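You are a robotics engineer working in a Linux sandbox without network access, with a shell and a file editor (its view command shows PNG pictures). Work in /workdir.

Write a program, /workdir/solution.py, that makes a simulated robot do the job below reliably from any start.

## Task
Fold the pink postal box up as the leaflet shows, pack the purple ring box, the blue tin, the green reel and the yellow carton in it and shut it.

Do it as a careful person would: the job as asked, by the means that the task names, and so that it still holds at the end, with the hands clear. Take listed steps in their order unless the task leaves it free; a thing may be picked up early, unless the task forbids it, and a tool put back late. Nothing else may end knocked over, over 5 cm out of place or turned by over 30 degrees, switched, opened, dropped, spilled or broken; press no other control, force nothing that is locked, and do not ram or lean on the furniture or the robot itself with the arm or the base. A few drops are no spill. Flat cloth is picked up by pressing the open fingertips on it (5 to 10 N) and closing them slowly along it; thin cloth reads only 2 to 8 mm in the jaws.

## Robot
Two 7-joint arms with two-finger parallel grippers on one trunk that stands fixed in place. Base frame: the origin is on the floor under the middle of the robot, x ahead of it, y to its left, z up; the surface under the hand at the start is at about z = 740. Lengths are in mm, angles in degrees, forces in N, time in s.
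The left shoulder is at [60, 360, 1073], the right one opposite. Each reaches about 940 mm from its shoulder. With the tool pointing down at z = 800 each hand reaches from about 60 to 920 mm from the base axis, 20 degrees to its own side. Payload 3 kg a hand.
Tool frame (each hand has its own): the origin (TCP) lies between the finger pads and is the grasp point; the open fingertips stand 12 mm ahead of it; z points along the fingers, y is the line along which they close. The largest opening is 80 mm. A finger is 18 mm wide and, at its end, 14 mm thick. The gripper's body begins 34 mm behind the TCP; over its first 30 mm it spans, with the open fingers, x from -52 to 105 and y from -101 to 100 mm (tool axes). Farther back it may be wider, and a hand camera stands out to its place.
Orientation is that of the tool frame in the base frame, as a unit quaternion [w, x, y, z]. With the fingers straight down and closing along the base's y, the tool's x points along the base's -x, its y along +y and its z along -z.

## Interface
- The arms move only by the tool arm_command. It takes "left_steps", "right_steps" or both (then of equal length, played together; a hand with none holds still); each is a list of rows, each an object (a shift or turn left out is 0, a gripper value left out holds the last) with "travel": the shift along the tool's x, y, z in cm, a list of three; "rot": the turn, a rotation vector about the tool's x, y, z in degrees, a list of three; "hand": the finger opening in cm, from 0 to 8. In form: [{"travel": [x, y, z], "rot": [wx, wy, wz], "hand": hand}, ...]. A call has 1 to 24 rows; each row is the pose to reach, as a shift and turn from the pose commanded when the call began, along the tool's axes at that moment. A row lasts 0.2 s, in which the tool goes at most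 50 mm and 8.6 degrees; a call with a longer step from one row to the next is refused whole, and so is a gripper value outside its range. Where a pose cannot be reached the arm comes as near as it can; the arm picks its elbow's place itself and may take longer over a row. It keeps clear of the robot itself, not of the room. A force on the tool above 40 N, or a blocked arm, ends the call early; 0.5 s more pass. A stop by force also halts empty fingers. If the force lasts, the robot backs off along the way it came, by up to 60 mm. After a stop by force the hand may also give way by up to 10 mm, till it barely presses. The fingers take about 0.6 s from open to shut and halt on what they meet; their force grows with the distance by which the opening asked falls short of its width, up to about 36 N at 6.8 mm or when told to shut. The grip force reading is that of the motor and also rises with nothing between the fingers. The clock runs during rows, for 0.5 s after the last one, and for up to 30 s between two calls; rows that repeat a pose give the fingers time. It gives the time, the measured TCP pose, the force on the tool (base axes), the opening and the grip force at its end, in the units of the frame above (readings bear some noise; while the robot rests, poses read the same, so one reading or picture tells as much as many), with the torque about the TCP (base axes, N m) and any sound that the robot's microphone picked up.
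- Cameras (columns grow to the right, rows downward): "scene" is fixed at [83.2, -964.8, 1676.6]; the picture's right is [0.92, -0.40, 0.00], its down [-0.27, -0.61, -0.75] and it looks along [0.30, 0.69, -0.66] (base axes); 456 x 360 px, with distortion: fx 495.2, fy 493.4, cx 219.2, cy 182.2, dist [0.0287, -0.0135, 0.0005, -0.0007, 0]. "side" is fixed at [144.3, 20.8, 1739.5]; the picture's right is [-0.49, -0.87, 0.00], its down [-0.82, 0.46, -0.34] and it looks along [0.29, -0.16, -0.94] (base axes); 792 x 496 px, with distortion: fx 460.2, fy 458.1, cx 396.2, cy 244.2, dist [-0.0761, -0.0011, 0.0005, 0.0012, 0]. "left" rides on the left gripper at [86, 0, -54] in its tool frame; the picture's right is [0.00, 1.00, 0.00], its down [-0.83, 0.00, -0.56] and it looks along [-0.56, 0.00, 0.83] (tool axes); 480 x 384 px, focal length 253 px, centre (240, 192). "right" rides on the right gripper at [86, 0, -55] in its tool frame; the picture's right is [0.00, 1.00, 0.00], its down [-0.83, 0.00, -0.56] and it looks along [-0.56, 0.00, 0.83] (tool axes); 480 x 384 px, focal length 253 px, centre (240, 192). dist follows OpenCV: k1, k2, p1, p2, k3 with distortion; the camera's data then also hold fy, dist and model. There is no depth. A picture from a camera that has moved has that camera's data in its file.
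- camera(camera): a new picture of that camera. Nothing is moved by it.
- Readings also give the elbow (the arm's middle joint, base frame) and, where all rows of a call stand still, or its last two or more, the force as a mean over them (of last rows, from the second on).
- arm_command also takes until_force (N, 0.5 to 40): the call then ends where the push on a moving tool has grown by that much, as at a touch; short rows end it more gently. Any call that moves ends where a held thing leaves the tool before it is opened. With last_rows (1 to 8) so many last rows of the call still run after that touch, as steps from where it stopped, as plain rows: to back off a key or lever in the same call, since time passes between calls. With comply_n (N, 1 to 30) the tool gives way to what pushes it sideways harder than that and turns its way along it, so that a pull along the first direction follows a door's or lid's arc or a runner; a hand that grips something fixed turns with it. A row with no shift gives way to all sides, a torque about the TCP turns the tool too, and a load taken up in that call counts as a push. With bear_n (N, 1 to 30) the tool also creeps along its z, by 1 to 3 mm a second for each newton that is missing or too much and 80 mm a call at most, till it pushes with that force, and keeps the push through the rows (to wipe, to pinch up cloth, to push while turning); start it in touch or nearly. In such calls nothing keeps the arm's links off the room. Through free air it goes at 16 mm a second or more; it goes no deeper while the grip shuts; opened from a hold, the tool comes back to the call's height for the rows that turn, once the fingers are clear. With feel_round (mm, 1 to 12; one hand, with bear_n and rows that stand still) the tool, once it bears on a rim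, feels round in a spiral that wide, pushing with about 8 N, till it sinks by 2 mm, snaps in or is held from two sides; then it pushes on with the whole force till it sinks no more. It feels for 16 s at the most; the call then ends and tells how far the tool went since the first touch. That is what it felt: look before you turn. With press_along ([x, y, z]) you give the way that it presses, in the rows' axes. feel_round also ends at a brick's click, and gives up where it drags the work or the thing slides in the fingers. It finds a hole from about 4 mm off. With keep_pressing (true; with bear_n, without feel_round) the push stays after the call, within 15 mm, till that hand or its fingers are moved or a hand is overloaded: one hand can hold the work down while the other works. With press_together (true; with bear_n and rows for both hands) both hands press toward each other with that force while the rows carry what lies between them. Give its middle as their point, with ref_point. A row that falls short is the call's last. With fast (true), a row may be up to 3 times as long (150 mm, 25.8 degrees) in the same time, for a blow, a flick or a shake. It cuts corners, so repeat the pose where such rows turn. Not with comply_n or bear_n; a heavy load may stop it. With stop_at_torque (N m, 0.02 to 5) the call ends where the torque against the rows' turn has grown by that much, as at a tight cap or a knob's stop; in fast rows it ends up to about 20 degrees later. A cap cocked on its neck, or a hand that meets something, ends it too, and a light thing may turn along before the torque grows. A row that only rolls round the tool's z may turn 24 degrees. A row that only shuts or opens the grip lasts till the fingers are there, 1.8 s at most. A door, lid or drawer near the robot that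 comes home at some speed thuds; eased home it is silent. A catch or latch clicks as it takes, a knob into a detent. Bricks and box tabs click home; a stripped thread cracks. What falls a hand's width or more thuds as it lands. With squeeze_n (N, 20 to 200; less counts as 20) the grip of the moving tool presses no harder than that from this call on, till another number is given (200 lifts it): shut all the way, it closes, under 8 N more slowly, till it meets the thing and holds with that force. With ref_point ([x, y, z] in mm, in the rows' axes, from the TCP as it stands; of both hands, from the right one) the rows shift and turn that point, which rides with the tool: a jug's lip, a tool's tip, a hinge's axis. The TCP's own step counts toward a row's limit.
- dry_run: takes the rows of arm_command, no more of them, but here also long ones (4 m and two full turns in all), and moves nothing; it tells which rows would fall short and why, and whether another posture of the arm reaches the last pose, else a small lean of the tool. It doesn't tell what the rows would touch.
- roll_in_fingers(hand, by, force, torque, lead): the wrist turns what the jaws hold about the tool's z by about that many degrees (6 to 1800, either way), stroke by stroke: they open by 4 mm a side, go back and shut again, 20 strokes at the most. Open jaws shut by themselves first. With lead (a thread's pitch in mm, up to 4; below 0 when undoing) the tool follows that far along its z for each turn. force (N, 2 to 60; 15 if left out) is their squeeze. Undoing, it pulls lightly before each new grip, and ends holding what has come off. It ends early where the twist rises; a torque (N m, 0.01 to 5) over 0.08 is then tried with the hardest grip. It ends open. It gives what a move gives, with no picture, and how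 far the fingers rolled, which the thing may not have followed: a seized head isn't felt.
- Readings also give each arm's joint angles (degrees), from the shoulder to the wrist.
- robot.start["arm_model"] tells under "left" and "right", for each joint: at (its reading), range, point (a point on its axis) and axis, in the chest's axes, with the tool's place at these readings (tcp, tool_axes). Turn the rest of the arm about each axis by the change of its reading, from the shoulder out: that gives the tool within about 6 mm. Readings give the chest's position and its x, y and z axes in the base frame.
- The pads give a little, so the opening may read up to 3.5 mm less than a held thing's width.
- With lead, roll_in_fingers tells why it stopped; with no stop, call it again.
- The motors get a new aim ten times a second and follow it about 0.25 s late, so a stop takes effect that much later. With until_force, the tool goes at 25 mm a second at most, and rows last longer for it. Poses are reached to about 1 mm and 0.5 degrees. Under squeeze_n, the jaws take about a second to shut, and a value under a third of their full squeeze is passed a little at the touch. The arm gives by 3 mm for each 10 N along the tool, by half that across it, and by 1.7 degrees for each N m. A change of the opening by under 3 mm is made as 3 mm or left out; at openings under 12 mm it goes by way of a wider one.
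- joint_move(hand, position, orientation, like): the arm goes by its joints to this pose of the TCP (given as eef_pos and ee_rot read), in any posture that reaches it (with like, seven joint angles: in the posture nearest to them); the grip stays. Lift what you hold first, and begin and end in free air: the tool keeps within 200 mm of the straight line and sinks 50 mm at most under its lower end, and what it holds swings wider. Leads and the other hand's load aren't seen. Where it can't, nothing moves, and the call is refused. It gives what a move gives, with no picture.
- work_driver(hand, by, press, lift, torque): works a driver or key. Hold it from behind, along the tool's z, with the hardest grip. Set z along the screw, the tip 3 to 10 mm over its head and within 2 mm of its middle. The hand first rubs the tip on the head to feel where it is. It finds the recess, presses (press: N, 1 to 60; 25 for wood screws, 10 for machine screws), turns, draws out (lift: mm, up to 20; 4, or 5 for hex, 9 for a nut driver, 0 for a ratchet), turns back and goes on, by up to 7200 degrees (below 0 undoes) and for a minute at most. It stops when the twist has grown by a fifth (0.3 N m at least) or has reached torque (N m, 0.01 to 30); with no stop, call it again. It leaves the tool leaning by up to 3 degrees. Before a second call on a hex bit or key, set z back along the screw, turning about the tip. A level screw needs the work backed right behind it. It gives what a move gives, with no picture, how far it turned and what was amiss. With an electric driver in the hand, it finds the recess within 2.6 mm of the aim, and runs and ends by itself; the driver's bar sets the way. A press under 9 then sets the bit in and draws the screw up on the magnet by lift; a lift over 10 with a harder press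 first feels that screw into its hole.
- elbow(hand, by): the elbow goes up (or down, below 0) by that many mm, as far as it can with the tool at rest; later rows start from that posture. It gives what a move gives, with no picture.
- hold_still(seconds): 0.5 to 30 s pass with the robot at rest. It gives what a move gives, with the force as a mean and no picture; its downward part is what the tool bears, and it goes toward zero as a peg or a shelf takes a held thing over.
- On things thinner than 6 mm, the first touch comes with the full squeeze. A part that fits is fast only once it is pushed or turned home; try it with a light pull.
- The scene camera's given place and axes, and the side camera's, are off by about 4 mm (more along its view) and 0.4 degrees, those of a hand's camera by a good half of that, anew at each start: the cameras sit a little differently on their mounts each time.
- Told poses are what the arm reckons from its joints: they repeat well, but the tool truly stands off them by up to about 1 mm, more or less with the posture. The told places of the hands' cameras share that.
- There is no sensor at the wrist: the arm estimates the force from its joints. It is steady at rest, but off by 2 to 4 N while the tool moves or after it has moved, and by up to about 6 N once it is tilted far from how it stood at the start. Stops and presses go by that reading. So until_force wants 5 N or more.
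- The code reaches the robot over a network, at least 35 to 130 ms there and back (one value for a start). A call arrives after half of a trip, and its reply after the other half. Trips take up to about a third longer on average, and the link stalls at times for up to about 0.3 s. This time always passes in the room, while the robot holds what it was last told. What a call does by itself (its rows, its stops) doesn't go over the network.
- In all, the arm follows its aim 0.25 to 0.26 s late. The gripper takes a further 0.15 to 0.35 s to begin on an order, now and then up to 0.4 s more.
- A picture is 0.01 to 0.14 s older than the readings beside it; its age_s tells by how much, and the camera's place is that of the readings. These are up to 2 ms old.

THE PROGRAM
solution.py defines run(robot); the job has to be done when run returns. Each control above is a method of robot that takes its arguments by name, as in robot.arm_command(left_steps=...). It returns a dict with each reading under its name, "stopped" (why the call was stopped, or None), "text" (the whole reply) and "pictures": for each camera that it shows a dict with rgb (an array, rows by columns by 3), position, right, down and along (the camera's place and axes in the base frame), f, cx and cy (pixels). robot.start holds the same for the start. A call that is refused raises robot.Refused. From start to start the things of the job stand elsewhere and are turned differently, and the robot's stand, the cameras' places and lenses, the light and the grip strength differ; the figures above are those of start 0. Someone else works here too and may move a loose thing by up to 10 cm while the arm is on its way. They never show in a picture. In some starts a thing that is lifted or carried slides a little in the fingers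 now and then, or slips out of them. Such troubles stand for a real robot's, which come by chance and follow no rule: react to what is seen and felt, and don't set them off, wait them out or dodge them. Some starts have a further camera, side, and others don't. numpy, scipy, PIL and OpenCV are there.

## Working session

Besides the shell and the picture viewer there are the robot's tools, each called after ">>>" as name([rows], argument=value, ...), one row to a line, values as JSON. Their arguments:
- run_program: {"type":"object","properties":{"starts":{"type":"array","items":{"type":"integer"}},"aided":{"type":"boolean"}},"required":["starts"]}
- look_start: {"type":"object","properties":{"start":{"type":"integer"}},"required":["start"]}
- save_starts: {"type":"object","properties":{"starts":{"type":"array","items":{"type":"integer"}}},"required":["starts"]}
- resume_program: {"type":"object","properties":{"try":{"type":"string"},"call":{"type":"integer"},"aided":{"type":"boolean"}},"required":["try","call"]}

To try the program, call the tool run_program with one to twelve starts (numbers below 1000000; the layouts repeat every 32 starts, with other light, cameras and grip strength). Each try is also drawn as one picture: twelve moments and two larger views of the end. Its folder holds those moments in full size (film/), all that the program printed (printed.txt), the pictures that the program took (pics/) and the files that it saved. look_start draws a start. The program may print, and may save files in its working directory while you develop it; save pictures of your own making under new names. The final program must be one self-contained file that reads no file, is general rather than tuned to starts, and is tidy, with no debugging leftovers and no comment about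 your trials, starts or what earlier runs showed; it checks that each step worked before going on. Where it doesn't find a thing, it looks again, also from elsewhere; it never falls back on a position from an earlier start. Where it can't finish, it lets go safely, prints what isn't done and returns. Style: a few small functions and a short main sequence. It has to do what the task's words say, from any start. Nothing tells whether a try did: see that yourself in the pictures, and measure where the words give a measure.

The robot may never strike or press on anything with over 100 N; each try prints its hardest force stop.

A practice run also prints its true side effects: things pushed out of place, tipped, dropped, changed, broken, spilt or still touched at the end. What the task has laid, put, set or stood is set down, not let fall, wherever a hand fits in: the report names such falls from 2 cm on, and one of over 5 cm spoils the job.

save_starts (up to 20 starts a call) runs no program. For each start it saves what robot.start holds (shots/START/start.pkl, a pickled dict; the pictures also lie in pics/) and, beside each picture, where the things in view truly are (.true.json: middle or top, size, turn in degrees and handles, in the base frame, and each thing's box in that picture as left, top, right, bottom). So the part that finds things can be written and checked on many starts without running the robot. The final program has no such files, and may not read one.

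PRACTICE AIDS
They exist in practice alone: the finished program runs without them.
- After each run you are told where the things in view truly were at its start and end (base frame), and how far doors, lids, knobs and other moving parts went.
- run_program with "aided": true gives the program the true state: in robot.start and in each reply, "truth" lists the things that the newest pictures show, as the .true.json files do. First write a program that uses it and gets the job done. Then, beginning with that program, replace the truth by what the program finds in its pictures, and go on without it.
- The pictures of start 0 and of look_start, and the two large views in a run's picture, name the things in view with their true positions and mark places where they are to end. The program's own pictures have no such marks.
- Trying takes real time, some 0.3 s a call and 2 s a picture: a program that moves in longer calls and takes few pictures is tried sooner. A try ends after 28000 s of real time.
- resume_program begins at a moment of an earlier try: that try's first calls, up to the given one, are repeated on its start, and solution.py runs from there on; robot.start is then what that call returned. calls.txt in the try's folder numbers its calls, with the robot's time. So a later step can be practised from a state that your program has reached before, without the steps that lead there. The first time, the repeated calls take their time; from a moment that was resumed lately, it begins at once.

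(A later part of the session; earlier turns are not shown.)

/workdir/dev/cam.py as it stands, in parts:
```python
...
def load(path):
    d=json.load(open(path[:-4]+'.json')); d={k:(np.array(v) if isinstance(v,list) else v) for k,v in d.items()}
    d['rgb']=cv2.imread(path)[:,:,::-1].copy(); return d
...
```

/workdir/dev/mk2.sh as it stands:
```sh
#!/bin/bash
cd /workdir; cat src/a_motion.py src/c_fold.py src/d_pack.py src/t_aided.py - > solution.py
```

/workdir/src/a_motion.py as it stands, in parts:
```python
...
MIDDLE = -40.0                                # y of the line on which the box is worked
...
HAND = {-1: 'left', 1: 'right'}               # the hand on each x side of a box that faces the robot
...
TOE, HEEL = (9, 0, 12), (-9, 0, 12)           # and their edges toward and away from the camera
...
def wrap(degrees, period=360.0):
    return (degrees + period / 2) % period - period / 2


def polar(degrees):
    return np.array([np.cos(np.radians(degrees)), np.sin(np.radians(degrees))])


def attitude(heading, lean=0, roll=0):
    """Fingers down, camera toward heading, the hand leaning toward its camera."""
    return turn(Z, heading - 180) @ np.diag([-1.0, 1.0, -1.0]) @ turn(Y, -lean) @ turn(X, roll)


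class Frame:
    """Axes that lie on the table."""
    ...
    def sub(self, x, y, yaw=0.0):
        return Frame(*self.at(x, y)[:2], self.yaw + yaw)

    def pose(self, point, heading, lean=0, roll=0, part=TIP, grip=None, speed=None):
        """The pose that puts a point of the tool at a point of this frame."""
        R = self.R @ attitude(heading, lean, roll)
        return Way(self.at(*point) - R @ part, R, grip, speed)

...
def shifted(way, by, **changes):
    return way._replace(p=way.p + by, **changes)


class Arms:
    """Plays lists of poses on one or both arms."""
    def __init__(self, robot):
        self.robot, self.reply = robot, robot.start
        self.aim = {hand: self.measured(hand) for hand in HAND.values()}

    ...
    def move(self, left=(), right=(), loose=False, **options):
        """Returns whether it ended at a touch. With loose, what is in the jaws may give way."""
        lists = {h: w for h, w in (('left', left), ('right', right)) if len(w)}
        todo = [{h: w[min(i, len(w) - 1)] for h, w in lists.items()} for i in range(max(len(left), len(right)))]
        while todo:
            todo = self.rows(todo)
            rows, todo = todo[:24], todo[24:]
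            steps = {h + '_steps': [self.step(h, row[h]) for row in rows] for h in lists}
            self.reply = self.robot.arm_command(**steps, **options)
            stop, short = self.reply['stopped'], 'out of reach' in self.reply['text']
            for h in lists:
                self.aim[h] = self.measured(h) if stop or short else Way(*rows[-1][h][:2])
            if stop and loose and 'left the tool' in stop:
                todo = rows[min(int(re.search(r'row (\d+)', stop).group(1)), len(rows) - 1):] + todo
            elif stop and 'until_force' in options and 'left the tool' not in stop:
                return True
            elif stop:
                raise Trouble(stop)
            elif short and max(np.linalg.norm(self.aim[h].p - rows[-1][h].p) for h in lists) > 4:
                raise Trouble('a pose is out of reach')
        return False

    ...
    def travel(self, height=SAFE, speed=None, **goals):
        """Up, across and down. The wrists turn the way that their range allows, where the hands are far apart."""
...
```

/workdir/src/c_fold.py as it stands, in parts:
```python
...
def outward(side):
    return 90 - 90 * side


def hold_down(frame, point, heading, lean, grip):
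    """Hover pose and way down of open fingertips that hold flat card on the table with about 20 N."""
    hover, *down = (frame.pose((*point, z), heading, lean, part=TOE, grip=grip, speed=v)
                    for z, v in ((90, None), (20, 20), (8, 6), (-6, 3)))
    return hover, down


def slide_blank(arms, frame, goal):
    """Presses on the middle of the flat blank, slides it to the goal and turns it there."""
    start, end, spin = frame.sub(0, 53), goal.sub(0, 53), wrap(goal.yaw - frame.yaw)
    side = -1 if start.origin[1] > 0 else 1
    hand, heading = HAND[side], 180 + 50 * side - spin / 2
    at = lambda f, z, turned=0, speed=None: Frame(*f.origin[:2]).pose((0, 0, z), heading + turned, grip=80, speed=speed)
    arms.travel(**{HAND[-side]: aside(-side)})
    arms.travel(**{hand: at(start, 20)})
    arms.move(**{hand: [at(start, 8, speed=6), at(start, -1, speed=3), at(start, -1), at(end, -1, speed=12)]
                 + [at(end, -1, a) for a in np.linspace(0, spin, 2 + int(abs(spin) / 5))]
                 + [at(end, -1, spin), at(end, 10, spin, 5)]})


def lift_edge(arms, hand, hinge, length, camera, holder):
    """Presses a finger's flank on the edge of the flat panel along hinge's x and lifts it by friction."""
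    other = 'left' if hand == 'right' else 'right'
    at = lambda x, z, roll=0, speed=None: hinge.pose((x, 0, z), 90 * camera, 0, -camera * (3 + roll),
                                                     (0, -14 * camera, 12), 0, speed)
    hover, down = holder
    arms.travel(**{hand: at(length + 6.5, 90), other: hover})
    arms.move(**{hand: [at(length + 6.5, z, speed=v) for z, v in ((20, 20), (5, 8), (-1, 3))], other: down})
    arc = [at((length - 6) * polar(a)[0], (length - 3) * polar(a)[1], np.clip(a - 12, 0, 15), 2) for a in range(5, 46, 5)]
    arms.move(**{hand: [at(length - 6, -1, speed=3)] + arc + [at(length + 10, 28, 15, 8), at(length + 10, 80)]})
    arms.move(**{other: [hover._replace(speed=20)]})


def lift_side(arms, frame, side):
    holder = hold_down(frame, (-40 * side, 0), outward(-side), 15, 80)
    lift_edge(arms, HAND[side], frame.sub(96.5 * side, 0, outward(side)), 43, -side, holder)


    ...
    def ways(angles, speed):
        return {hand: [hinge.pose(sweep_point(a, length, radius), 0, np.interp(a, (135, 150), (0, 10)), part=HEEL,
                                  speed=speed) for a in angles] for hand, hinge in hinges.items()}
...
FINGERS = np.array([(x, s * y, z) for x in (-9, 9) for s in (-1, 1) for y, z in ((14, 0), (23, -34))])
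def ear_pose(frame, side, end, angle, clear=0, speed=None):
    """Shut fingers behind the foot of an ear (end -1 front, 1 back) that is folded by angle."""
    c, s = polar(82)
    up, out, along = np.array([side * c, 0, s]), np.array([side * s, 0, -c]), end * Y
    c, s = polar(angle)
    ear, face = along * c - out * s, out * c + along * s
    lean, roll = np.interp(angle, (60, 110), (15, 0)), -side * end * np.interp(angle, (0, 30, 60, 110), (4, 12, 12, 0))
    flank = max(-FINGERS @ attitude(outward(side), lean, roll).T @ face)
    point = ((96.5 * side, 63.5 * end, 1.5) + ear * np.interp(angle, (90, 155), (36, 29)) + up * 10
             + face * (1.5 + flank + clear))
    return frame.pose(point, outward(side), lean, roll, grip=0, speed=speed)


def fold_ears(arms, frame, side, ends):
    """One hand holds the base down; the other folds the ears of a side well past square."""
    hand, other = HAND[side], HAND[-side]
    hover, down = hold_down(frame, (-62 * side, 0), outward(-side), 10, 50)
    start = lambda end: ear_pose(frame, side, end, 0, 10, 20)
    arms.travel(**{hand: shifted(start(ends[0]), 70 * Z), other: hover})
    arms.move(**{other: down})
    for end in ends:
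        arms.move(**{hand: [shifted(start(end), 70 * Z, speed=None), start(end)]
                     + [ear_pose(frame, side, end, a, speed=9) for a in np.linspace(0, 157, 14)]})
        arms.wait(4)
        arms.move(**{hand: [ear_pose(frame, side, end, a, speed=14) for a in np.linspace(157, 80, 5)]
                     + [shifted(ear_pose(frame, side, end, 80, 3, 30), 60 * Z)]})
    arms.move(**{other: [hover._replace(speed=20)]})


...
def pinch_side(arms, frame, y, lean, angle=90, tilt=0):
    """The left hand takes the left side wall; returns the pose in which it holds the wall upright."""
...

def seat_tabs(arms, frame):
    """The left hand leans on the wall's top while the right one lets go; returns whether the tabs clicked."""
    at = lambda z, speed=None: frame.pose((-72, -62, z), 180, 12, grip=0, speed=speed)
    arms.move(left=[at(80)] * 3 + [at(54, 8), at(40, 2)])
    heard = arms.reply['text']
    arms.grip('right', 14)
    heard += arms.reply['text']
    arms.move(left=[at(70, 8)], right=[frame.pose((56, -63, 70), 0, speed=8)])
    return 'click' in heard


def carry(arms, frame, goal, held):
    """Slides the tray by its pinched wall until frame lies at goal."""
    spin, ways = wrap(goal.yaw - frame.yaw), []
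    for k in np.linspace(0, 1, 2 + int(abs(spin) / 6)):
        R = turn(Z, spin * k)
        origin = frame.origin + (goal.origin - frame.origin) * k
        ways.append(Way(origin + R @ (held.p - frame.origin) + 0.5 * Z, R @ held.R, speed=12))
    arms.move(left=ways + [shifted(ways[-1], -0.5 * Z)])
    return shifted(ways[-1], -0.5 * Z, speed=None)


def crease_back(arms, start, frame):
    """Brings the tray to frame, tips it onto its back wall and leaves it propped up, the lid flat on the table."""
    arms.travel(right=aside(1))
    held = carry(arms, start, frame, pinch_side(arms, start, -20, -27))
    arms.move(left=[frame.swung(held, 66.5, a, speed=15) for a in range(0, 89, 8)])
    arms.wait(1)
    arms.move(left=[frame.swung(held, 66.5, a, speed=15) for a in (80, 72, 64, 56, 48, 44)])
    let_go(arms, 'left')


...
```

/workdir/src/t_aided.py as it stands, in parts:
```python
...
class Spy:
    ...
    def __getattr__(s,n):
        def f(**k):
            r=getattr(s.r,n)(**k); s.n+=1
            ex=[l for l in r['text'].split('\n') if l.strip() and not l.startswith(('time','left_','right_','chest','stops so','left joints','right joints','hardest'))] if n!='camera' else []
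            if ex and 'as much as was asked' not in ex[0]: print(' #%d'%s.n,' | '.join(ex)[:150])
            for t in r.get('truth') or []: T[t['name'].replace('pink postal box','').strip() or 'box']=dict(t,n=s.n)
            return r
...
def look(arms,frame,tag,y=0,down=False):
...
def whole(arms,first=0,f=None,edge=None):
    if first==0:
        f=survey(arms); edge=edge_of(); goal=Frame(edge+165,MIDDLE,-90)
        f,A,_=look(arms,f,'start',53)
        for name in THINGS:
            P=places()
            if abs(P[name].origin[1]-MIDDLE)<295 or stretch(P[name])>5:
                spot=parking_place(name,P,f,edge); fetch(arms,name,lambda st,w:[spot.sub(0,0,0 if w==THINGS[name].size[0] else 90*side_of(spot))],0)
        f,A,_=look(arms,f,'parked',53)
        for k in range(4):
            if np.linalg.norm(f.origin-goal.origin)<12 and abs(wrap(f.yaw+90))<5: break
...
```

>>> resume_program(try="056_start16", call=106, aided=true)

```text
start 16: the program ran to its end; ended at 321 s after 21 calls; force stops 0; side effects: postal roll is still touched; picture: runs/058_start16/film.png
truly, at the start (base frame, mm): pink postal box middle [537.0, -146.0, 741.0], turned -94.0 degrees; purple ring box middle [636.0, 58.0, 755.0], turned 116.0 degrees; pink postal box inside top [538.0, -146.0, 743.0], turned -94.0 degrees; blue tin middle [612.0, 184.0, 751.0], turned 28.0 degrees; green reel middle [546.0, -335.0, 750.0], turned -8.0 degrees; yellow carton middle [645.0, -336.0, 751.0], turned -37.0 degrees; pink postal box right front ear middle [438.0, -257.0, 741.0], turned to -0.0 degrees (shut 90.0, open 0.0); pink postal box right side middle [528.0, -264.0, 741.0], turned to 0.0 degrees (shut 90.0, open 0.0); pink postal box front wall middle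 [448.0, -140.0, 741.0], turned to -0.0 degrees (shut 90.0, open 0.0); pink postal box wall top middle [424.0, -138.0, 741.0], turned to -0.0 degrees (shut 90.0, open 0.0); pink postal box inner wall middle [399.0, -136.0, 741.0], turned to 0.0 degrees (shut 90.0, open 0.0); pink postal box right back ear middle [615.0, -270.0, 741.0], turned to 0.0 degrees (shut 90.0, open 0.0); pink postal box left side middle [545.0, -28.0, 741.0], turned to 0.0 degrees (shut 90.0, open 0.0); pink postal box back wall middle [625.0, -153.0, 741.0], turned to -0.0 degrees (shut 90.0, open 0.0); pink postal box left back ear middle [633.0, -35.0, 741.0], turned to 0.0 degrees (shut 90.0, open 0.0); pink postal box left front ear middle [455.0, -22.0, 741.0], turned to -0.0 degrees (shut 90.0, open 0.0)
truly, at the end (base frame, mm): pink postal box middle [523.0, -41.0, 741.0], turned -93.0 degrees; purple ring box middle [521.0, 285.0, 755.0], turned 90.0 degrees; pink postal box inside top [524.0, -41.0, 743.0], turned -93.0 degrees; blue tin middle [620.0, 345.0, 751.0], turned 45.0 degrees; green reel middle [546.0, -335.0, 750.0], turned -8.0 degrees; yellow carton middle [645.0, -336.0, 751.0], turned -37.0 degrees; pink postal box right front ear middle [455.0, -107.0, 764.0], turned to 90.1 degrees (shut 90.0, open 0.0); pink postal box left front ear middle [464.0, 33.0, 764.0], turned to 90.1 degrees (shut 90.0, open 0.0); pink postal box front wall middle [456.0, -37.0, 763.0], turned to 90.6 degrees (shut 90.0, open 0.0); pink postal box inner wall middle [463.0, -37.0, 764.0], turned to 95.4 degrees (shut 90.0, open 0.0); pink postal box wall top middle [460.0, -37.0, 785.0], turned to 83.6 degrees (shut 90.0, open 0.0); pink postal box left side middle [528.0, 56.0, 763.0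], turned to 88.9 degrees (shut 90.0, open 0.0); pink postal box right side middle [517.0, -138.0, 763.0], turned to 88.9 degrees (shut 90.0, open 0.0); pink postal box right back ear middle [580.0, -117.0, 763.0], turned to 92.1 degrees (shut 90.0, open 0.0); pink postal box left back ear middle [590.0, 28.0, 763.0], turned to 89.0 degrees (shut 90.0, open 0.0); pink postal box back wall middle [611.0, -46.0, 741.0], turned to -0.0 degrees (shut 90.0, open 0.0)
truly, parts that move: pink postal box right front ear turns from 90 (shut) to 0 (open) degrees: -0 at the start, -0 to 161.2 on the way, 90.1 at the end; pink postal box right side turns from 90 (shut) to 0 (open) degrees: 0 at the start, 0 to 132.1 on the way, 88.9 at the end; pink postal box front wall turns from 90 (shut) to 0 (open) degrees: -0 at the start, -0 to 91.7 on the way, 90.6 at the end; pink postal box wall top turns from 90 (shut) to 0 (open) degrees: -0 at the start, -0 to 83.6 on the way, 83.6 at the end; pink postal box inner wall turns from 90 (shut) to 0 (open) degrees: 0 at the start, 0 to 109.5 on the way, 95.4 at the end; pink postal box right back ear turns from 90 (shut) to 0 (open) degrees: 0 at the start, 0 to 159.9 on the way, 92.1 at the end; pink postal box left side turns from 90 (shut) to 0 (open) degrees: 0 at the start, 0 to 131.8 on the way, 88.9 at the end; pink postal box back wall turns from 90 (shut) to 0 (open) degrees: -0 at the start, -0.1 to 1.3 on the way, -0 at the end
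#3 square 521 -38 -93 0 lbe89 lfe88 ls78 rbe92 rfe93 rs78
   [521.0, -38.0, 742.0] -93.0 0 -97.0 0 pinch [ 0  0  0 88 93] tab -161.0 1.5 [28. 20.] [-0. -0.] 2.9 39.1
   [521.0, -39.0, 743.0] -93.0 1 -96.0 1 tip [16  1  1 88 93] tab -157.0 28.8 [28.6 21.3] [0. 5.] 2.9 38.8
   [522.0, -39.0, 742.0] -93.0 0 54.0 -1 rolled [ 90  71 110  90  90] tab -60.5 2.6 [-62.4  15.3] [1. 9.] 9.3 39.0
   [523.0, -40.0, 742.0] -93.0 0 54.0 -3 free [ 90  71 109  90  90] tab -60.5 2.6 [-61.9  15.2] [2. 8.] 9.3 38.8
   [523.0, -40.0, 742.0] -93.0 0 -75.0 0 over [ 90  71 109  90  90] tab -60.5 2.6 [-62.2  54. ] [-0.  2.] 0.0 30.0
   [523.0, -40.0, 742.0] -93.0 0 -74.0 1 46 [ 90  71 109  90  90] tab -60.5 2.6 [-61.7  49.4] [-0.  7.] 0.0 30.4
   [523.0, -40.0, 742.0] -93.0 0 55.0 -2 46 [ 90  71 109  90  90] tab -60.5 2.6 [-62.  15.] [2. 9.] 9.3 39.4
   [523.0, -41.0, 742.0] -93.0 0 -74.0 -4 40 [ 90  71 109  90  90] tab -60.4 2.5 [-61.2  48.6] [-4. 21.] 0.0 30.2
   [523.0, -41.0, 742.0] -93.0 0 55.0 -2 40 [ 90  71 109  90  90] tab -60.4 2.5 [-61.8  14.9] [4. 8.] 9.3 38.7
 #21 heard: click, click
   [523.0, -41.0, 741.0] -93.0 0 -74.0 -1 open [91 84 95 90 90] tab -59.3 1.2 [-60.5  47.5] [-3. 19.] 0.0 29.9
```

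```bash
cd /workdir
dev/mk2.sh <<'E'
def run(robot):
    arms=Arms(Spy(robot)); frame=Frame(520,-42,-92); side=1; end=-1
    start=ear_pose(frame, side, end, 0, 10, 20)
    arms.aim['left']=hold_down(frame, (-62 * side, 0), outward(-side), 10, 50)[1][-1]
    arms.move(right=[start]); print(arms.reply['left_joint angles'],arms.reply['left_elbow'])
    for k,a in enumerate(np.linspace(0,157,14)):
        arms.move(right=[ear_pose(frame, side, end, a, speed=9)]); r=arms.reply
        if k%2==0: print(round(a),r['right_joint angles'],r['right_elbow'],r['right_eef_pos'])
        if k in(4,8): arms.robot.camera(camera='scene'); arms.robot.camera(camera='side')
E
```

```text
(no output)
```

>>> resume_program(try="056_start16", call=90, aided=true)

```text
start 16: the program crashed; ended at 230 s after 11 calls; force stops 1, the hardest at 43 N; side effects: postal is still touched; postal right front ear is still touched; picture: runs/059_start16/film.png
truly, at the start (base frame, mm): pink postal box middle [537.0, -146.0, 741.0], turned -94.0 degrees; purple ring box middle [636.0, 58.0, 755.0], turned 116.0 degrees; pink postal box inside top [538.0, -146.0, 743.0], turned -94.0 degrees; blue tin middle [612.0, 184.0, 751.0], turned 28.0 degrees; green reel middle [546.0, -335.0, 750.0], turned -8.0 degrees; yellow carton middle [645.0, -336.0, 751.0], turned -37.0 degrees; pink postal box right front ear middle [438.0, -257.0, 741.0], turned to -0.0 degrees (shut 90.0, open 0.0); pink postal box right side middle [528.0, -264.0, 741.0], turned to 0.0 degrees (shut 90.0, open 0.0); pink postal box front wall middle [448.0, -140.0, 741.0], turned to -0.0 degrees (shut 90.0, open 0.0); pink postal box wall top middle [424.0, -138.0, 741.0], turned to -0.0 degrees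 (shut 90.0, open 0.0); pink postal box inner wall middle [399.0, -136.0, 741.0], turned to 0.0 degrees (shut 90.0, open 0.0); pink postal box right back ear middle [615.0, -270.0, 741.0], turned to 0.0 degrees (shut 90.0, open 0.0); pink postal box left side middle [545.0, -28.0, 741.0], turned to 0.0 degrees (shut 90.0, open 0.0); pink postal box back wall middle [625.0, -153.0, 741.0], turned to -0.0 degrees (shut 90.0, open 0.0); pink postal box left back ear middle [633.0, -35.0, 741.0], turned to 0.0 degrees (shut 90.0, open 0.0); pink postal box left front ear middle [455.0, -22.0, 741.0], turned to -0.0 degrees (shut 90.0, open 0.0)
truly, at the end (base frame, mm): pink postal box middle [529.0, -34.0, 742.0], turned -92.0 degrees; purple ring box middle [521.0, 285.0, 755.0], turned 90.0 degrees; pink postal box inside top [531.0, -34.0, 743.0], turned -92.0 degrees; blue tin middle [620.0, 345.0, 751.0], turned 45.0 degrees; green reel middle [546.0, -335.0, 750.0], turned -8.0 degrees; yellow carton middle [645.0, -336.0, 751.0], turned -37.0 degrees; pink postal box right front ear middle [448.0, -106.0, 764.0], turned to 56.8 degrees (shut 90.0, open 0.0); pink postal box left side middle [533.0, 66.0, 763.0], turned to 78.4 degrees (shut 90.0, open 0.0); pink postal box left front ear middle [468.0, 43.0, 768.0], turned to 88.4 degrees (shut 90.0, open 0.0); pink postal box left back ear middle [596.0, 40.0, 767.0], turned to 89.0 degrees (shut 90.0, open 0.0); pink postal box front wall middle [441.0, -31.0, 742.0], turned to 0.0 degrees (shut 90.0, open 0.0); pink postal box wall top middle [416.0, -29.0, 742.0], turned to 0.0 degrees (shut 90.0, open 0.0); pink postal box inner wall middle [392.0, -28.0, 742.0], turned to 0.0 degrees (shut 90.0, open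 0.0); pink postal box right side middle [525.0, -132.0, 763.0], turned to 86.4 degrees (shut 90.0, open 0.0); pink postal box back wall middle [617.0, -38.0, 741.0], turned to -0.0 degrees (shut 90.0, open 0.0); pink postal box right back ear middle [612.0, -136.0, 763.0], turned to 0.0 degrees (shut 90.0, open 0.0)
truly, parts that move: pink postal box right front ear turns from 90 (shut) to 0 (open) degrees: -0 at the start, -0 to 65.3 on the way, 56.8 at the end; pink postal box right side turns from 90 (shut) to 0 (open) degrees: 0 at the start, 0 to 132.1 on the way, 86.4 at the end; pink postal box front wall turns from 90 (shut) to 0 (open) degrees: -0 at the start, -0 to -0 on the way, 0 at the end; pink postal box wall top turns from 90 (shut) to 0 (open) degrees: -0 at the start, -0 to -0 on the way, 0 at the end; pink postal box inner wall turns from 90 (shut) to 0 (open) degrees: 0 at the start, 0 to 0 on the way, 0 at the end; pink postal box right back ear turns from 90 (shut) to 0 (open) degrees: 0 at the start, 0 to 0.1 on the way, 0 at the end; pink postal box left side turns from 90 (shut) to 0 (open) degrees: 0 at the start, 0 to 131.8 on the way, 78.4 at the end; pink postal box back wall turns from 90 (shut) to 0 (open) degrees: -0 at the start, -0 to -0 on the way, -0 at the end
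[15.0, 38.4, 18.9, 121.9, -10.2, 17.1, -53.0] [301.8, 267.1, 1271.9]
0 [20.0, 24.2, 17.9, 144.3, 88.7, 2.0, -140.2] [241.0, -267.1, 1328.8] [415.4, -149.6, 761.6]
24 [30.9, 25.4, 8.5, 137.7, 127.1, 1.0, -175.6] [233.0, -242.1, 1323.0] [412.1, -138.8, 763.4]
48 [35.2, 25.9, 5.9, 136.0, 130.7, 0.7, -176.7] [228.0, -230.9, 1321.1] [413.5, -124.3, 765.1]
72 [18.7, 30.8, 25.2, 131.7, 118.3, -11.6, -168.2] [263.1, -254.1, 1306.0] [422.0, -109.8, 767.5]
 #11 the left forearm leant on something, up to 7 N | stopped in row 1 (left hand): the force on the tool passed its limit at 43 N (the readings are from a
Traceback (most recent call last):
  File "solution.py", line 561, in run
    arms.move(right=[ear_pose(frame, side, end, a, speed=9)]); r=arms.reply
    ~~~~~~~~~^^^^^^^^^^^^^^^^^^^^^^^^^^^^^^^^^^^^^^^^^^^^^^^^
  File "solution.py", line 128, in move
    raise Trouble(stop)
<run_path>.Trouble: stopped in row 1 (left hand): the force on the tool passed its limit at 43 N (the readings are from after the stop); the commanded pose is now the measured one
```

```bash
cd /workdir; ls runs/059_start16/pics | tail -8; a=runs/059_start16/pics; python3 - <<'E'
import cv2,glob,pickle,numpy as np
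a='/workdir/runs/059_start16/'
s=cv2.imread(sorted(glob.glob(a+'pics/*scene.png'))[-1]); d=cv2.imread(sorted(glob.glob(a+'pics/*side.png'))[-1])
s=cv2.resize(s,None,fx=1.6,fy=1.6); d=cv2.resize(d,None,fx=576/496,fy=576/496)
cv2.imwrite('/workdir/pics/m.png',np.hstack([s,d[:576]]))
st=pickle.load(open('/workdir/shots/16/start.pkl','rb'))
np.set_printoptions(suppress=True,precision=3)
for h in ('left','right'):
    m=st['arm_model'][h]
    print(h,[k for k in m]); 
    for j in m['joints']: print('  ',j)
    print({k:v for k,v in m.items() if k!='joints'})
E
```

```text
124_scene.json
124_scene.png
125_side.json
125_side.png
left ['at', 'range', 'point', 'axis', 'slides', 'tcp', 'tool_axes']Traceback (most recent call last):
  File "<stdin>", line 11, in <module>
KeyError: 'joints'
```

View /workdir/pics/m.png

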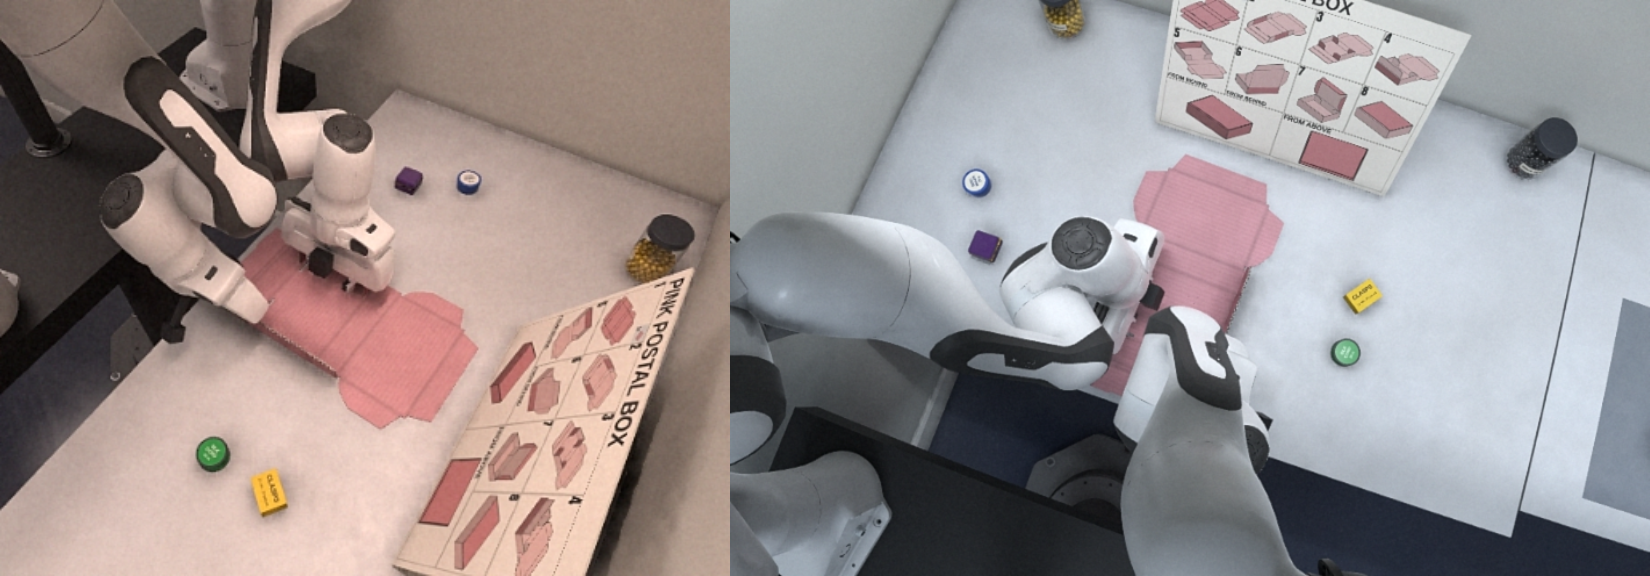

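```bash
cd /workdir; python3 - <<'E'
import pickle,numpy as np
st=pickle.load(open('/workdir/shots/16/start.pkl','rb'))
np.set_printoptions(suppress=True,precision=2,linewidth=200)
m=st['arm_model']['right']
for k in m: print(k,np.array(m[k]).tolist())
E
dev/mk2.sh <<'E'
def J(arms,tag):
    r=arms.reply; print(tag,*[(np.round(r[h+'_joint angles']).astype(int).tolist(),np.round(r[h+'_elbow']).astype(int).tolist()) for h in ('left','right')])
def run(robot):
    arms=Arms(Spy(robot)); frame=Frame(520,-42,-92); side=1; end=-1; J(arms,'0')
    for h in ('left','right'): arms.reply=arms.robot.elbow(hand=h,by=-60)
    J(arms,'low')
    hover, down = hold_down(frame, (-62 * side, 0), outward(-side), 10, 50)
    start=ear_pose(frame, side, end, 0, 10, 20)
    arms.travel(right=shifted(start, 70 * Z), left=hover); J(arms,'hover')
    arms.move(left=down); arms.move(right=[start])
    A=np.linspace(0,157,14)
    for k in range(0,14,3):
        arms.move(right=[ear_pose(frame, side, end, a, speed=9) for a in A[k:k+3]]); J(arms,k)
        if k==6: arms.robot.camera(camera='scene'); arms.robot.camera(camera='side')
    arms.move(right=[ear_pose(frame, side, end, a, speed=14) for a in np.linspace(157, 80, 5)]+ [shifted(ear_pose(frame, side, end, 80, 3, 30), 60 * Z)])
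    look(arms,frame,'x',40); J(arms,'look')
E
```

```text
at [6.06, -15.83, 7.31, 151.21, 2.8, 44.48, 11.05]
range [[-164.0, 164.0], [-99.0, 99.0], [-164.0, 164.0], [6.0, 174.0], [-164.0, 164.0], [-33.0, 179.0], [-209.0, 119.0]]
point [[60.0, -360.0, 0.0], [60.0, -360.0, 0.0], [-25.7, -369.1, 304.0], [51.4, -350.4, 326.3], [372.6, -283.3, 110.4], [372.6, -283.3, 110.4], [459.1, -266.4, 3.5]]
axis [[0.0, 0.0, 1.0], [-0.1056, 0.9944, 0.0], [-0.2713, -0.0288, 0.9621], [-0.2264, 0.9734, -0.0347], [0.6883, 0.1347, -0.7128], [-0.1925, 0.9813, -0.0004], [0.0011, -0.0002, -1.0]]
slides [False, False, False, False, False, False, False]
tcp [459.2, -266.4, -96.5]
tool_axes [[-1.0, -0.0008, -0.0011], [-0.0008, 1.0, -0.0002], [0.0011, -0.0002, -1.0]]
```

>>> resume_program(try="056_start16", call=88, aided=true)

```text
start 16: the program ran to its end; ended at 242 s after 16 calls; force stops 0; side effects: none; picture: runs/060_start16/film.png
truly, at the start (base frame, mm): pink postal box middle [537.0, -146.0, 741.0], turned -94.0 degrees; purple ring box middle [636.0, 58.0, 755.0], turned 116.0 degrees; pink postal box inside top [538.0, -146.0, 743.0], turned -94.0 degrees; blue tin middle [612.0, 184.0, 751.0], turned 28.0 degrees; green reel middle [546.0, -335.0, 750.0], turned -8.0 degrees; yellow carton middle [645.0, -336.0, 751.0], turned -37.0 degrees; pink postal box right front ear middle [438.0, -257.0, 741.0], turned to -0.0 degrees (shut 90.0, open 0.0); pink postal box right side middle [528.0, -264.0, 741.0], turned to 0.0 degrees (shut 90.0, open 0.0); pink postal box front wall middle [448.0, -140.0, 741.0], turned to -0.0 degrees (shut 90.0, open 0.0); pink postal box wall top middle [424.0, -138.0, 741.0], turned to -0.0 degrees (shut 90.0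, open 0.0); pink postal box inner wall middle [399.0, -136.0, 741.0], turned to 0.0 degrees (shut 90.0, open 0.0); pink postal box right back ear middle [615.0, -270.0, 741.0], turned to 0.0 degrees (shut 90.0, open 0.0); pink postal box left side middle [545.0, -28.0, 741.0], turned to 0.0 degrees (shut 90.0, open 0.0); pink postal box back wall middle [625.0, -153.0, 741.0], turned to -0.0 degrees (shut 90.0, open 0.0); pink postal box left back ear middle [633.0, -35.0, 741.0], turned to 0.0 degrees (shut 90.0, open 0.0); pink postal box left front ear middle [455.0, -22.0, 741.0], turned to -0.0 degrees (shut 90.0, open 0.0)
truly, at the end (base frame, mm): pink postal box middle [521.0, -39.0, 742.0], turned -92.0 degrees; purple ring box middle [521.0, 285.0, 755.0], turned 90.0 degrees; pink postal box inside top [522.0, -39.0, 743.0], turned -92.0 degrees; blue tin middle [620.0, 345.0, 751.0], turned 45.0 degrees; green reel middle [546.0, -335.0, 750.0], turned -8.0 degrees; yellow carton middle [645.0, -336.0, 751.0], turned -37.0 degrees; pink postal box left side middle [525.0, 61.0, 763.0], turned to 78.4 degrees (shut 90.0, open 0.0); pink postal box right side middle [516.0, -142.0, 762.0], turned to 72.6 degrees (shut 90.0, open 0.0); pink postal box left front ear middle [460.0, 38.0, 768.0], turned to 87.8 degrees (shut 90.0, open 0.0); pink postal box right front ear middle [450.0, -114.0, 770.0], turned to 82.0 degrees (shut 90.0, open 0.0); pink postal box left back ear middle [588.0, 35.0, 767.0], turned to 89.1 degrees (shut 90.0, open 0.0); pink postal box right back ear middle [604.0, -146.0, 762.0], turned to 0.0 degrees (shut 90.0, open 0.0); pink postal box front wall middle [433.0, -36.0, 742.0], turned to 0.0 degrees (shut 90.0, open 0.0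); pink postal box wall top middle [408.0, -34.0, 742.0], turned to 0.0 degrees (shut 90.0, open 0.0); pink postal box back wall middle [609.0, -43.0, 741.0], turned to -0.0 degrees (shut 90.0, open 0.0); pink postal box right lid wing middle [690.0, -155.0, 742.0], turned to 0.0 degrees (shut 90.0, open 0.0)
truly, parts that move: pink postal box right front ear turns from 90 (shut) to 0 (open) degrees: -0 at the start, -0 to 159.9 on the way, 82 at the end; pink postal box right side turns from 90 (shut) to 0 (open) degrees: 0 at the start, 0 to 132.1 on the way, 72.6 at the end; pink postal box front wall turns from 90 (shut) to 0 (open) degrees: -0 at the start, -0 to -0 on the way, 0 at the end; pink postal box wall top turns from 90 (shut) to 0 (open) degrees: -0 at the start, -0 to -0 on the way, 0 at the end; pink postal box inner wall turns from 90 (shut) to 0 (open) degrees: 0 at the start, 0 to 0 on the way, -0 at the end; pink postal box right back ear turns from 90 (shut) to 0 (open) degrees: 0 at the start, 0 to 0.1 on the way, 0 at the end; pink postal box left side turns from 90 (shut) to 0 (open) degrees: 0 at the start, 0 to 131.8 on the way, 78.4 at the end; pink postal box back wall turns from 90 (shut) to 0 (open) degrees: -0 at the start, -0 to -0 on the way, -0 at the end
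0 ([-1, -1, 30, 133, 4, 45, -44], [126, 320, 1390]) ([10, -7, 10, 140, 6, 44, -55], [101, -338, 1396])
low ([-63, -37, 86, 130, 48, 60, -74], [48, 158, 1329]) ([-62, -35, 78, 136, 46, 58, -83], [53, -175, 1342])
hover ([-10, 34, 44, 124, -29, 29, -39], [291, 343, 1303]) ([-74, -25, 111, 152, 83, 31, -124], [89, -185, 1347])
0 ([0, 44, 32, 120, -36, 21, -34], [329, 318, 1254]) ([-81, -40, 127, 146, 113, 31, -139], [88, -113, 1285])
3 ([0, 44, 32, 120, -36, 21, -34], [329, 318, 1253]) ([-81, -40, 128, 144, 112, 29, -136], [85, -111, 1283])
6 ([0, 44, 32, 120, -36, 21, -34], [329, 318, 1253]) ([-92, -35, 137, 140, 71, 24, -104], [123, -131, 1297])
 #11 the right forearm leant on something, up to 10 N
9 ([0, 44, 32, 120, -36, 21, -34], [329, 318, 1253]) ([-103, -33, 143, 136, 50, 25, -90], [160, -150, 1302])
12 ([0, 44, 32, 120, -36, 21, -34], [329, 318, 1253]) ([-106, -34, 143, 135, 50, 26, -92], [170, -150, 1298])
#16 x 521 -39 -92 0 lbe89 lfe88 ls78 rfe82 rs73
look ([-57, -7, 86, 132, 13, 46, -50], [112, 289, 1387]) ([-92, 16, 112, 139, -18, 46, -36], [134, -421, 1385])
```

```bash
cd /workdir
python3 - <<'E'
s=open('src/c_fold.py').read()
def rep(a,b,new):
    global s
    i=s.index(a); j=s.index(b,i); s=s[:i]+new+s[j:]
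rep("def slide_blank(","def lift_side(",'''def slide_blank(arms, frame, goal):
    """Both hands press on the flat blank, slide it to the goal and turn it there, by 75 degrees at the most."""
    start, end, spin = frame.sub(0, 53), goal.sub(0, 53), np.clip(wrap(goal.yaw - frame.yaw), -75, 75)

    def both(*stations):
        return {HAND[s]: [Frame(*middle.origin[:2]).pose((*100 * polar(angle - 90 * s), z), 180 + 90 * s, 12, part=TOE,
                                                         grip=0, speed=speed) for middle, angle, z, speed in stations]
                for s in HAND}
    arms.travel(**{hand: ways[0] for hand, ways in both((start, -spin / 2, 20, None)).items()})
    arms.move(**both((start, -spin / 2, 8, 6), *[(start, -spin / 2, -1, 3)] * 2, (end, -spin / 2, -1, 12),
                     *((end, a, -1, 12) for a in np.linspace(-spin / 2, spin / 2, 2 + int(abs(spin) / 5))),
                     (end, spin / 2, -1, 12), (end, spin / 2, 12, 5)))


def lift_edge(arms, hand, hinge, length, camera, holder):
    """A finger's flank lifts the flat panel along hinge's x by its edge, then gets under it and raises it further."""
    other = 'left' if hand == 'right' else 'right'
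    at = lambda x, z, roll=0, speed=None: hinge.pose((x, 0, z), 90 * camera, 0, -camera * (3 + roll),
                                                     (0, -14 * camera, 12), 0, speed)
    hover, down = holder
    arms.travel(**{hand: at(length + 6.5, 90), other: hover})
    arms.move(**{hand: [at(length + 6.5, z, speed=v) for z, v in ((20, 20), (5, 8), (-1, 3))], other: down})
    first = [at((length - 6) * polar(a)[0], (length - 3) * polar(a)[1], np.clip(a - 12, 0, 15), 2) for a in range(5, 46, 5)]
    second = [at((length - 5) * polar(a)[0], max(length * polar(a)[1] - 9, 0), speed=3) for a in range(15, 56, 10)]
    arms.move(**{hand: [at(length - 6, -1, speed=3), *first, at(length + 12, 28, 15, 8), at(length + 12, 8, speed=10),
                        at(length + 6.5, 0, speed=4), *second, at(length + 10, 28, speed=8), at(length + 10, 80)]})
    arms.move(**{other: [hover._replace(speed=20)]})


''')
rep("    lean, roll = np.interp(angle, (60, 110)","def fold_ears(",'''    heading = outward(side) + side * end * np.interp(angle, (0, 70, 90, 150), (0, 70, 70, 0))
    lean = np.interp(angle, (0, 45, 90, 110), (15, 12, 3, 0))
    flank = max(-FINGERS @ attitude(heading, lean).T @ face)
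    point = ((96.5 * side, 63.5 * end, 1.5) + ear * np.interp(angle, (90, 155), (36, 29)) + up * 10
             + face * (1.5 + flank + clear))
    return frame.pose(point, heading, lean, grip=0, speed=speed)


''')
rep("def seat_tabs(","def carry(",'''def seat_tabs(arms, frame):
    """Both hands bear down on the wall while the right one eases its pinch; returns whether the tabs clicked."""
    top = lambda z, speed=None: frame.pose((-72, -62, z), 180, 12, grip=0, speed=speed)
    pinch = lambda z, grip=None: frame.pose((56, -63, z), 0, grip=grip, speed=3)
    arms.move(left=[top(80)] * 3 + [top(54, 8)])
    heard = arms.heard
    for _ in range(3):
        arms.move(left=[top(39, 2)] * 8, right=[pinch(9, 0)] * 8, loose=True, squeeze_n=20)
        arms.grip('right', 14)
        arms.move(left=[top(54, 5)], right=[pinch(13)])
        if arms.heard > heard:
            break
        arms.grip('right', 0, squeeze_n=200)
    arms.move(left=[top(70, 8)], right=[pinch(13, 14 if arms.heard > heard else 80)] * 2, loose=True)
    arms.move(right=[pinch(70)._replace(speed=8)])
    return arms.heard > heard


''')
s=s.replace("pinch_side(arms, start, -20, -27))","pinch_side(arms, start, -15, -np.interp(frame.origin[0], (420, 500), (24, 36))))")
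s=s.replace("range(0, 89, 8)","(*range(0, 81, 8), 86)")
open('src/c_fold.py','w').write(s)
s=open('src/a_motion.py').read()
s=s.replace("self.robot, self.reply = robot, robot.start","self.robot, self.reply, self.heard = robot, robot.start, 0")
s=s.replace("            stop, short = self","            self.heard += self.reply['text'].count('click')\n            stop, short = self")
open('src/a_motion.py','w').write(s)
s=open('src/t_aided.py').read()
s=s.replace("Frame(edge+165,MIDDLE,-90)","Frame(edge+175,MIDDLE,-90)")
s=s.replace("if ex and 'as much as was asked' not in ex[0]:","ex=[l for l in ex if 'as much as was asked' not in l]\n            if ex:")
open('src/t_aided.py','w').write(s)
E
sed -i 's/heard += /clicks += /; s/self\.heard/self.clicks/g' src/a_motion.py; sed -i 's/arms\.heard/arms.clicks/g; s/\bheard\b/before/g' src/c_fold.py; grep -n "clicks" src/a_motion.py
cat > dev/whole.txt <<'E'
def run(robot):
    arms=Arms(Spy(robot))
    try: whole(arms)
    except Trouble as e:
        import traceback; print('TROUBLE',e,[(x.name,x.lineno) for x in traceback.extract_tb(e.__traceback__)][1:]); arms.robot.camera(camera='scene')
E
dev/mk2.sh < dev/whole.txt; python3 -c "import ast;ast.parse(open('solution.py').read())"
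```

```text
82:        self.robot, self.reply, self.clicks = robot, robot.start, 0
120:            self.clicks += self.reply['text'].count('click')
```

>>> run_program(starts=[0,13], aided=true)

```text
start 0: the program ran to its end; ended at 93 s after 47 calls; force stops 1, the hardest at 42 N; side effects: postal is still touched; postal lid is still touched; picture: runs/061_start0/film.png
truly, at the start (base frame, mm): pink postal box middle [536.0, 4.0, 741.0], turned 148.0 degrees; purple ring box middle [364.0, 81.0, 755.0], turned -113.0 degrees; pink postal box inside top [536.0, 2.0, 743.0], turned 148.0 degrees; blue tin middle [540.0, 237.0, 751.0], turned 20.0 degrees; green reel middle [667.0, -336.0, 750.0], turned 29.0 degrees; yellow carton middle [492.0, -375.0, 751.0], turned 89.0 degrees; pink postal box inner wall middle [608.0, 121.0, 741.0], turned to 0.0 degrees (shut 90.0, open 0.0); pink postal box wall top middle [596.0, 100.0, 741.0], turned to -0.0 degrees (shut 90.0, open 0.0); pink postal box front wall middle [583.0, 79.0, 741.0], turned to -0.0 degrees (shut 90.0, open 0.0); pink postal box right front ear middle [483.0, 143.0, 741.0], turned to -0.0 degrees (shut 90.0, open 0.0); pink postal box left front ear middle [684.0, 19.0, 741.0], turned to -0.0 degrees (shut 90.0, open 0.0); pink postal box left lid wing middle [537.0, -201.0, 741.0], turned to 0.0 degrees (shut 90.0, open 0.0); pink postal box right side middle [436.0, 66.0, 741.0], turned to 0.0 degrees (shut 90.0, open 0.0); pink postal box lid flap middle [406.0, -209.0, 741.0], turned to 0.0 degrees (shut 90.0, open 0.0); pink postal box lid middle [447.0, -142.0, 741.0], turned to -0.0 degrees (shut 90.0, open 0.0); pink postal box left side middle [637.0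, -58.0, 741.0], turned to 0.0 degrees (shut 90.0, open 0.0)
truly, at the end (base frame, mm): pink postal box middle [477.0, 3.0, 742.0], turned -141.0 degrees; purple ring box middle [371.0, 285.0, 755.0], turned -90.0 degrees; pink postal box inside top [478.0, 2.0, 743.0], turned -141.0 degrees; blue tin middle [570.0, 285.0, 751.0], turned 30.0 degrees; green reel middle [667.0, -336.0, 750.0], turned 29.0 degrees; yellow carton middle [492.0, -375.0, 751.0], turned 89.0 degrees; pink postal box lid middle [585.0, -130.0, 741.0], turned to 0.0 degrees (shut 90.0, open 0.0); pink postal box left side middle [568.0, 78.0, 742.0], turned to 0.0 degrees (shut 90.0, open 0.0); pink postal box back wall middle [533.0, -65.0, 742.0], turned to -0.0 degrees (shut 90.0, open 0.0); pink postal box right lid wing middle [503.0, -200.0, 742.0], turned to 0.1 degrees (shut 90.0, open 0.0); pink postal box front wall middle [421.0, 71.0, 742.0], turned to 0.0 degrees (shut 90.0, open 0.0); pink postal box left front ear middle [511.0, 148.0, 742.0], turned to 0.0 degrees (shut 90.0, open 0.0); pink postal box lid flap middle [635.0, -190.0, 742.0], turned to 0.0 degrees (shut 90.0, open 0.0); pink postal box right back ear middle [441.0, -139.0, 742.0], turned to 0.0 degrees (shut 90.0, open 0.0); pink postal box wall top middle [405.0, 91.0, 742.0], turned to -0.0 degrees (shut 90.0, open 0.0); pink postal box left back ear middle [624.0, 10.0, 742.0], turned to 0.1 degrees (shut 90.0, open 0.0)
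truly, parts that move: pink postal box inner wall turns from 90 (shut) to 0 (open) degrees: 0 at the start, 0 to 0 on the way, -0 at the end; pink postal box wall top turns from 90 (shut) to 0 (open) degrees: -0 at the start, -0 to -0 on the way, -0 at the end; pink postal box front wall turns from 90 (shut) to 0 (open) degrees: -0 at the start, -0 to -0 on the way, 0 at the end; pink postal box right front ear turns from 90 (shut) to 0 (open) degrees: -0 at the start, -0 to 0.1 on the way, 0.1 at the end; pink postal box left front ear turns from 90 (shut) to 0 (open) degrees: -0 at the start, -0 to -0 on the way, 0 at the end; pink postal box left lid wing turns from 90 (shut) to 0 (open) degrees: 0 at the start, 0 to 0.1 on the way, 0.1 at the end; pink postal box right side turns from 90 (shut) to 0 (open) degrees: 0 at the start, 0 to 0.1 on the way, 0.1 at the end; pink postal box lid flap turns from 90 (shut) to 0 (open) degrees: 0 at the start, 0 to 0 on the way, 0 at the end
#11 start 536 4 149 0 
#38 parked 536 4 149 0 
#44 slid 490 6 -170 0 
 #46 stopped in row 22 (right hand): the force on the tool passed its limit at 42 N (the readings are from after the stop); the commanded pose is now the m
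TROUBLE stopped in row 22 (right hand): the force on the tool passed its limit at 42 N (the readings are from after the stop); the commanded pose is now the measured one [('whole', 534), ('slide_blank', 182), ('move', 129)]

start 13: the program ran to its end; ended at 234 s after 93 calls; force stops 1, the hardest at 63 N; side effects: postal is still touched; picture: runs/061_start13/film.png
truly, at the start (base frame, mm): pink postal box middle [707.0, -173.0, 741.0], turned 49.0 degrees; purple ring box middle [695.0, 125.0, 755.0], turned 155.0 degrees; pink postal box inside top [705.0, -172.0, 743.0], turned 49.0 degrees; blue tin middle [719.0, 204.0, 751.0], turned 45.0 degrees; green reel middle [628.0, -411.0, 750.0], turned 49.0 degrees; yellow carton middle [539.0, -349.0, 751.0], turned 173.0 degrees; pink postal box lid flap middle [517.0, -10.0, 741.0], turned to 0.0 degrees (shut 90.0, open 0.0); pink postal box left back ear middle [563.0, -205.0, 741.0], turned to 0.0 degrees (shut 90.0, open 0.0); pink postal box right lid wing middle [645.0, 22.0, 741.0], turned to 0.0 degrees (shut 90.0, open 0.0); pink postal box left lid wing middle [504.0, -141.0, 741.0], turned to 0.0 degrees (shut 90.0, open 0.0); pink postal box lid middle [577.0, -61.0, 741.0], turned to -0.0 degrees (shut 90.0, open 0.0); pink postal box left side middle [629.0, -263.0, 741.0], turned to 0.0 degrees (shut 90.0, open 0.0); pink postal box right back ear middle [717.0, -27.0, 741.0], turned to 0.0 degrees (shut 90.0, open 0.0); pink postal box back wall middle [640.0, -115.0, 741.0], turned to -0.0 degrees (shut 90.0, open 0.0); pink postal box left front ear middle [698.0, -321.0, 741.0], turned to -0.0 degrees (shut 90.0, open 0.0); pink postal box right side middle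 [784.0, -84.0, 741.0], turned to 0.0 degrees (shut 90.0, open 0.0)
truly, at the end (base frame, mm): pink postal box middle [629.0, -58.0, 741.0], turned -80.0 degrees; purple ring box middle [620.0, 285.0, 755.0], turned 90.0 degrees; pink postal box inside top [631.0, -57.0, 743.0], turned -80.0 degrees; blue tin middle [720.0, 345.0, 751.0], turned 60.0 degrees; green reel middle [628.0, -411.0, 750.0], turned 49.0 degrees; yellow carton middle [539.0, -349.0, 751.0], turned 173.0 degrees; pink postal box left front ear middle [522.0, 34.0, 759.0], turned to -1.3 degrees (shut 90.0, open 0.0); pink postal box right side middle [646.0, -155.0, 763.0], turned to 84.2 degrees (shut 90.0, open 0.0); pink postal box front wall middle [542.0, -73.0, 742.0], turned to 0.5 degrees (shut 90.0, open 0.0); pink postal box right front ear middle [557.0, -171.0, 763.0], turned to -0.7 degrees (shut 90.0, open 0.0); pink postal box right back ear middle [732.0, -141.0, 763.0], turned to -0.9 degrees (shut 90.0, open 0.0); pink postal box left side middle [611.0, 49.0, 760.0], turned to 57.5 degrees (shut 90.0, open 0.0); pink postal box back wall middle [716.0, -43.0, 741.0], turned to 0.0 degrees (shut 90.0, open 0.0); pink postal box wall top middle [518.0, -77.0, 742.0], turned to -0.0 degrees (shut 90.0, open 0.0); pink postal box inner wall middle [494.0, -81.0, 742.0], turned to -0.0 degrees (shut 90.0, open 0.0); pink postal box left back ear middle [698.0, 63.0, 760.0], turned to 0.0 degrees (shut 90.0, open 0.0)
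truly, parts that move: pink postal box lid flap turns from 90 (shut) to 0 (open) degrees: 0 at the start, 0 to 0.1 on the way, 0.1 at the end; pink postal box left back ear turns from 90 (shut) to 0 (open) degrees: 0 at the start, 0 to 0 on the way, 0 at the end; pink postal box right lid wing turns from 90 (shut) to 0 (open) degrees: 0 at the start, 0 to 0.2 on the way, 0.2 at the end; pink postal box left lid wing turns from 90 (shut) to 0 (open) degrees: 0 at the start, 0 to 0.1 on the way, 0.1 at the end; pink postal box lid turns from 90 (shut) to 0 (open) degrees: -0 at the start, -0 to -0 on the way, 0 at the end; pink postal box left side turns from 90 (shut) to 0 (open) degrees: 0 at the start, 0 to 117.5 on the way, 57.5 at the end; pink postal box right back ear turns from 90 (shut) to 0 (open) degrees: 0 at the start, -12.3 to 0.1 on the way, -0.9 at the end; pink postal box back wall turns from 90 (shut) to 0 (open) degrees: -0 at the start, -0 to -0 on the way, 0 at the end
#11 start 707 -173 49 0 
#39 parked 707 -173 49 0 
#45 slid 655 -95 5 0 
#51 slid 659 -91 -30 0 
#57 slid 613 -62 -66 0 
#62 slid 621 -49 -82 0 
#71 lift side 622 -51 -82 0 ls21
#80 lift side 623 -50 -82 0 rs24
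#89 sides 623 -55 -82 0 ls69 rs84
 #92 stopped in row 6 (left hand): the force on the tool passed its limit at 63 N (the readings are from after the stop); the commanded pose is now the mea
TROUBLE stopped in row 6 (left hand): the force on the tool passed its limit at 63 N (the readings are from after the stop); the commanded pose is now the measured one [('whole', 540), ('fold_ears', 259), ('move', 129)]
```

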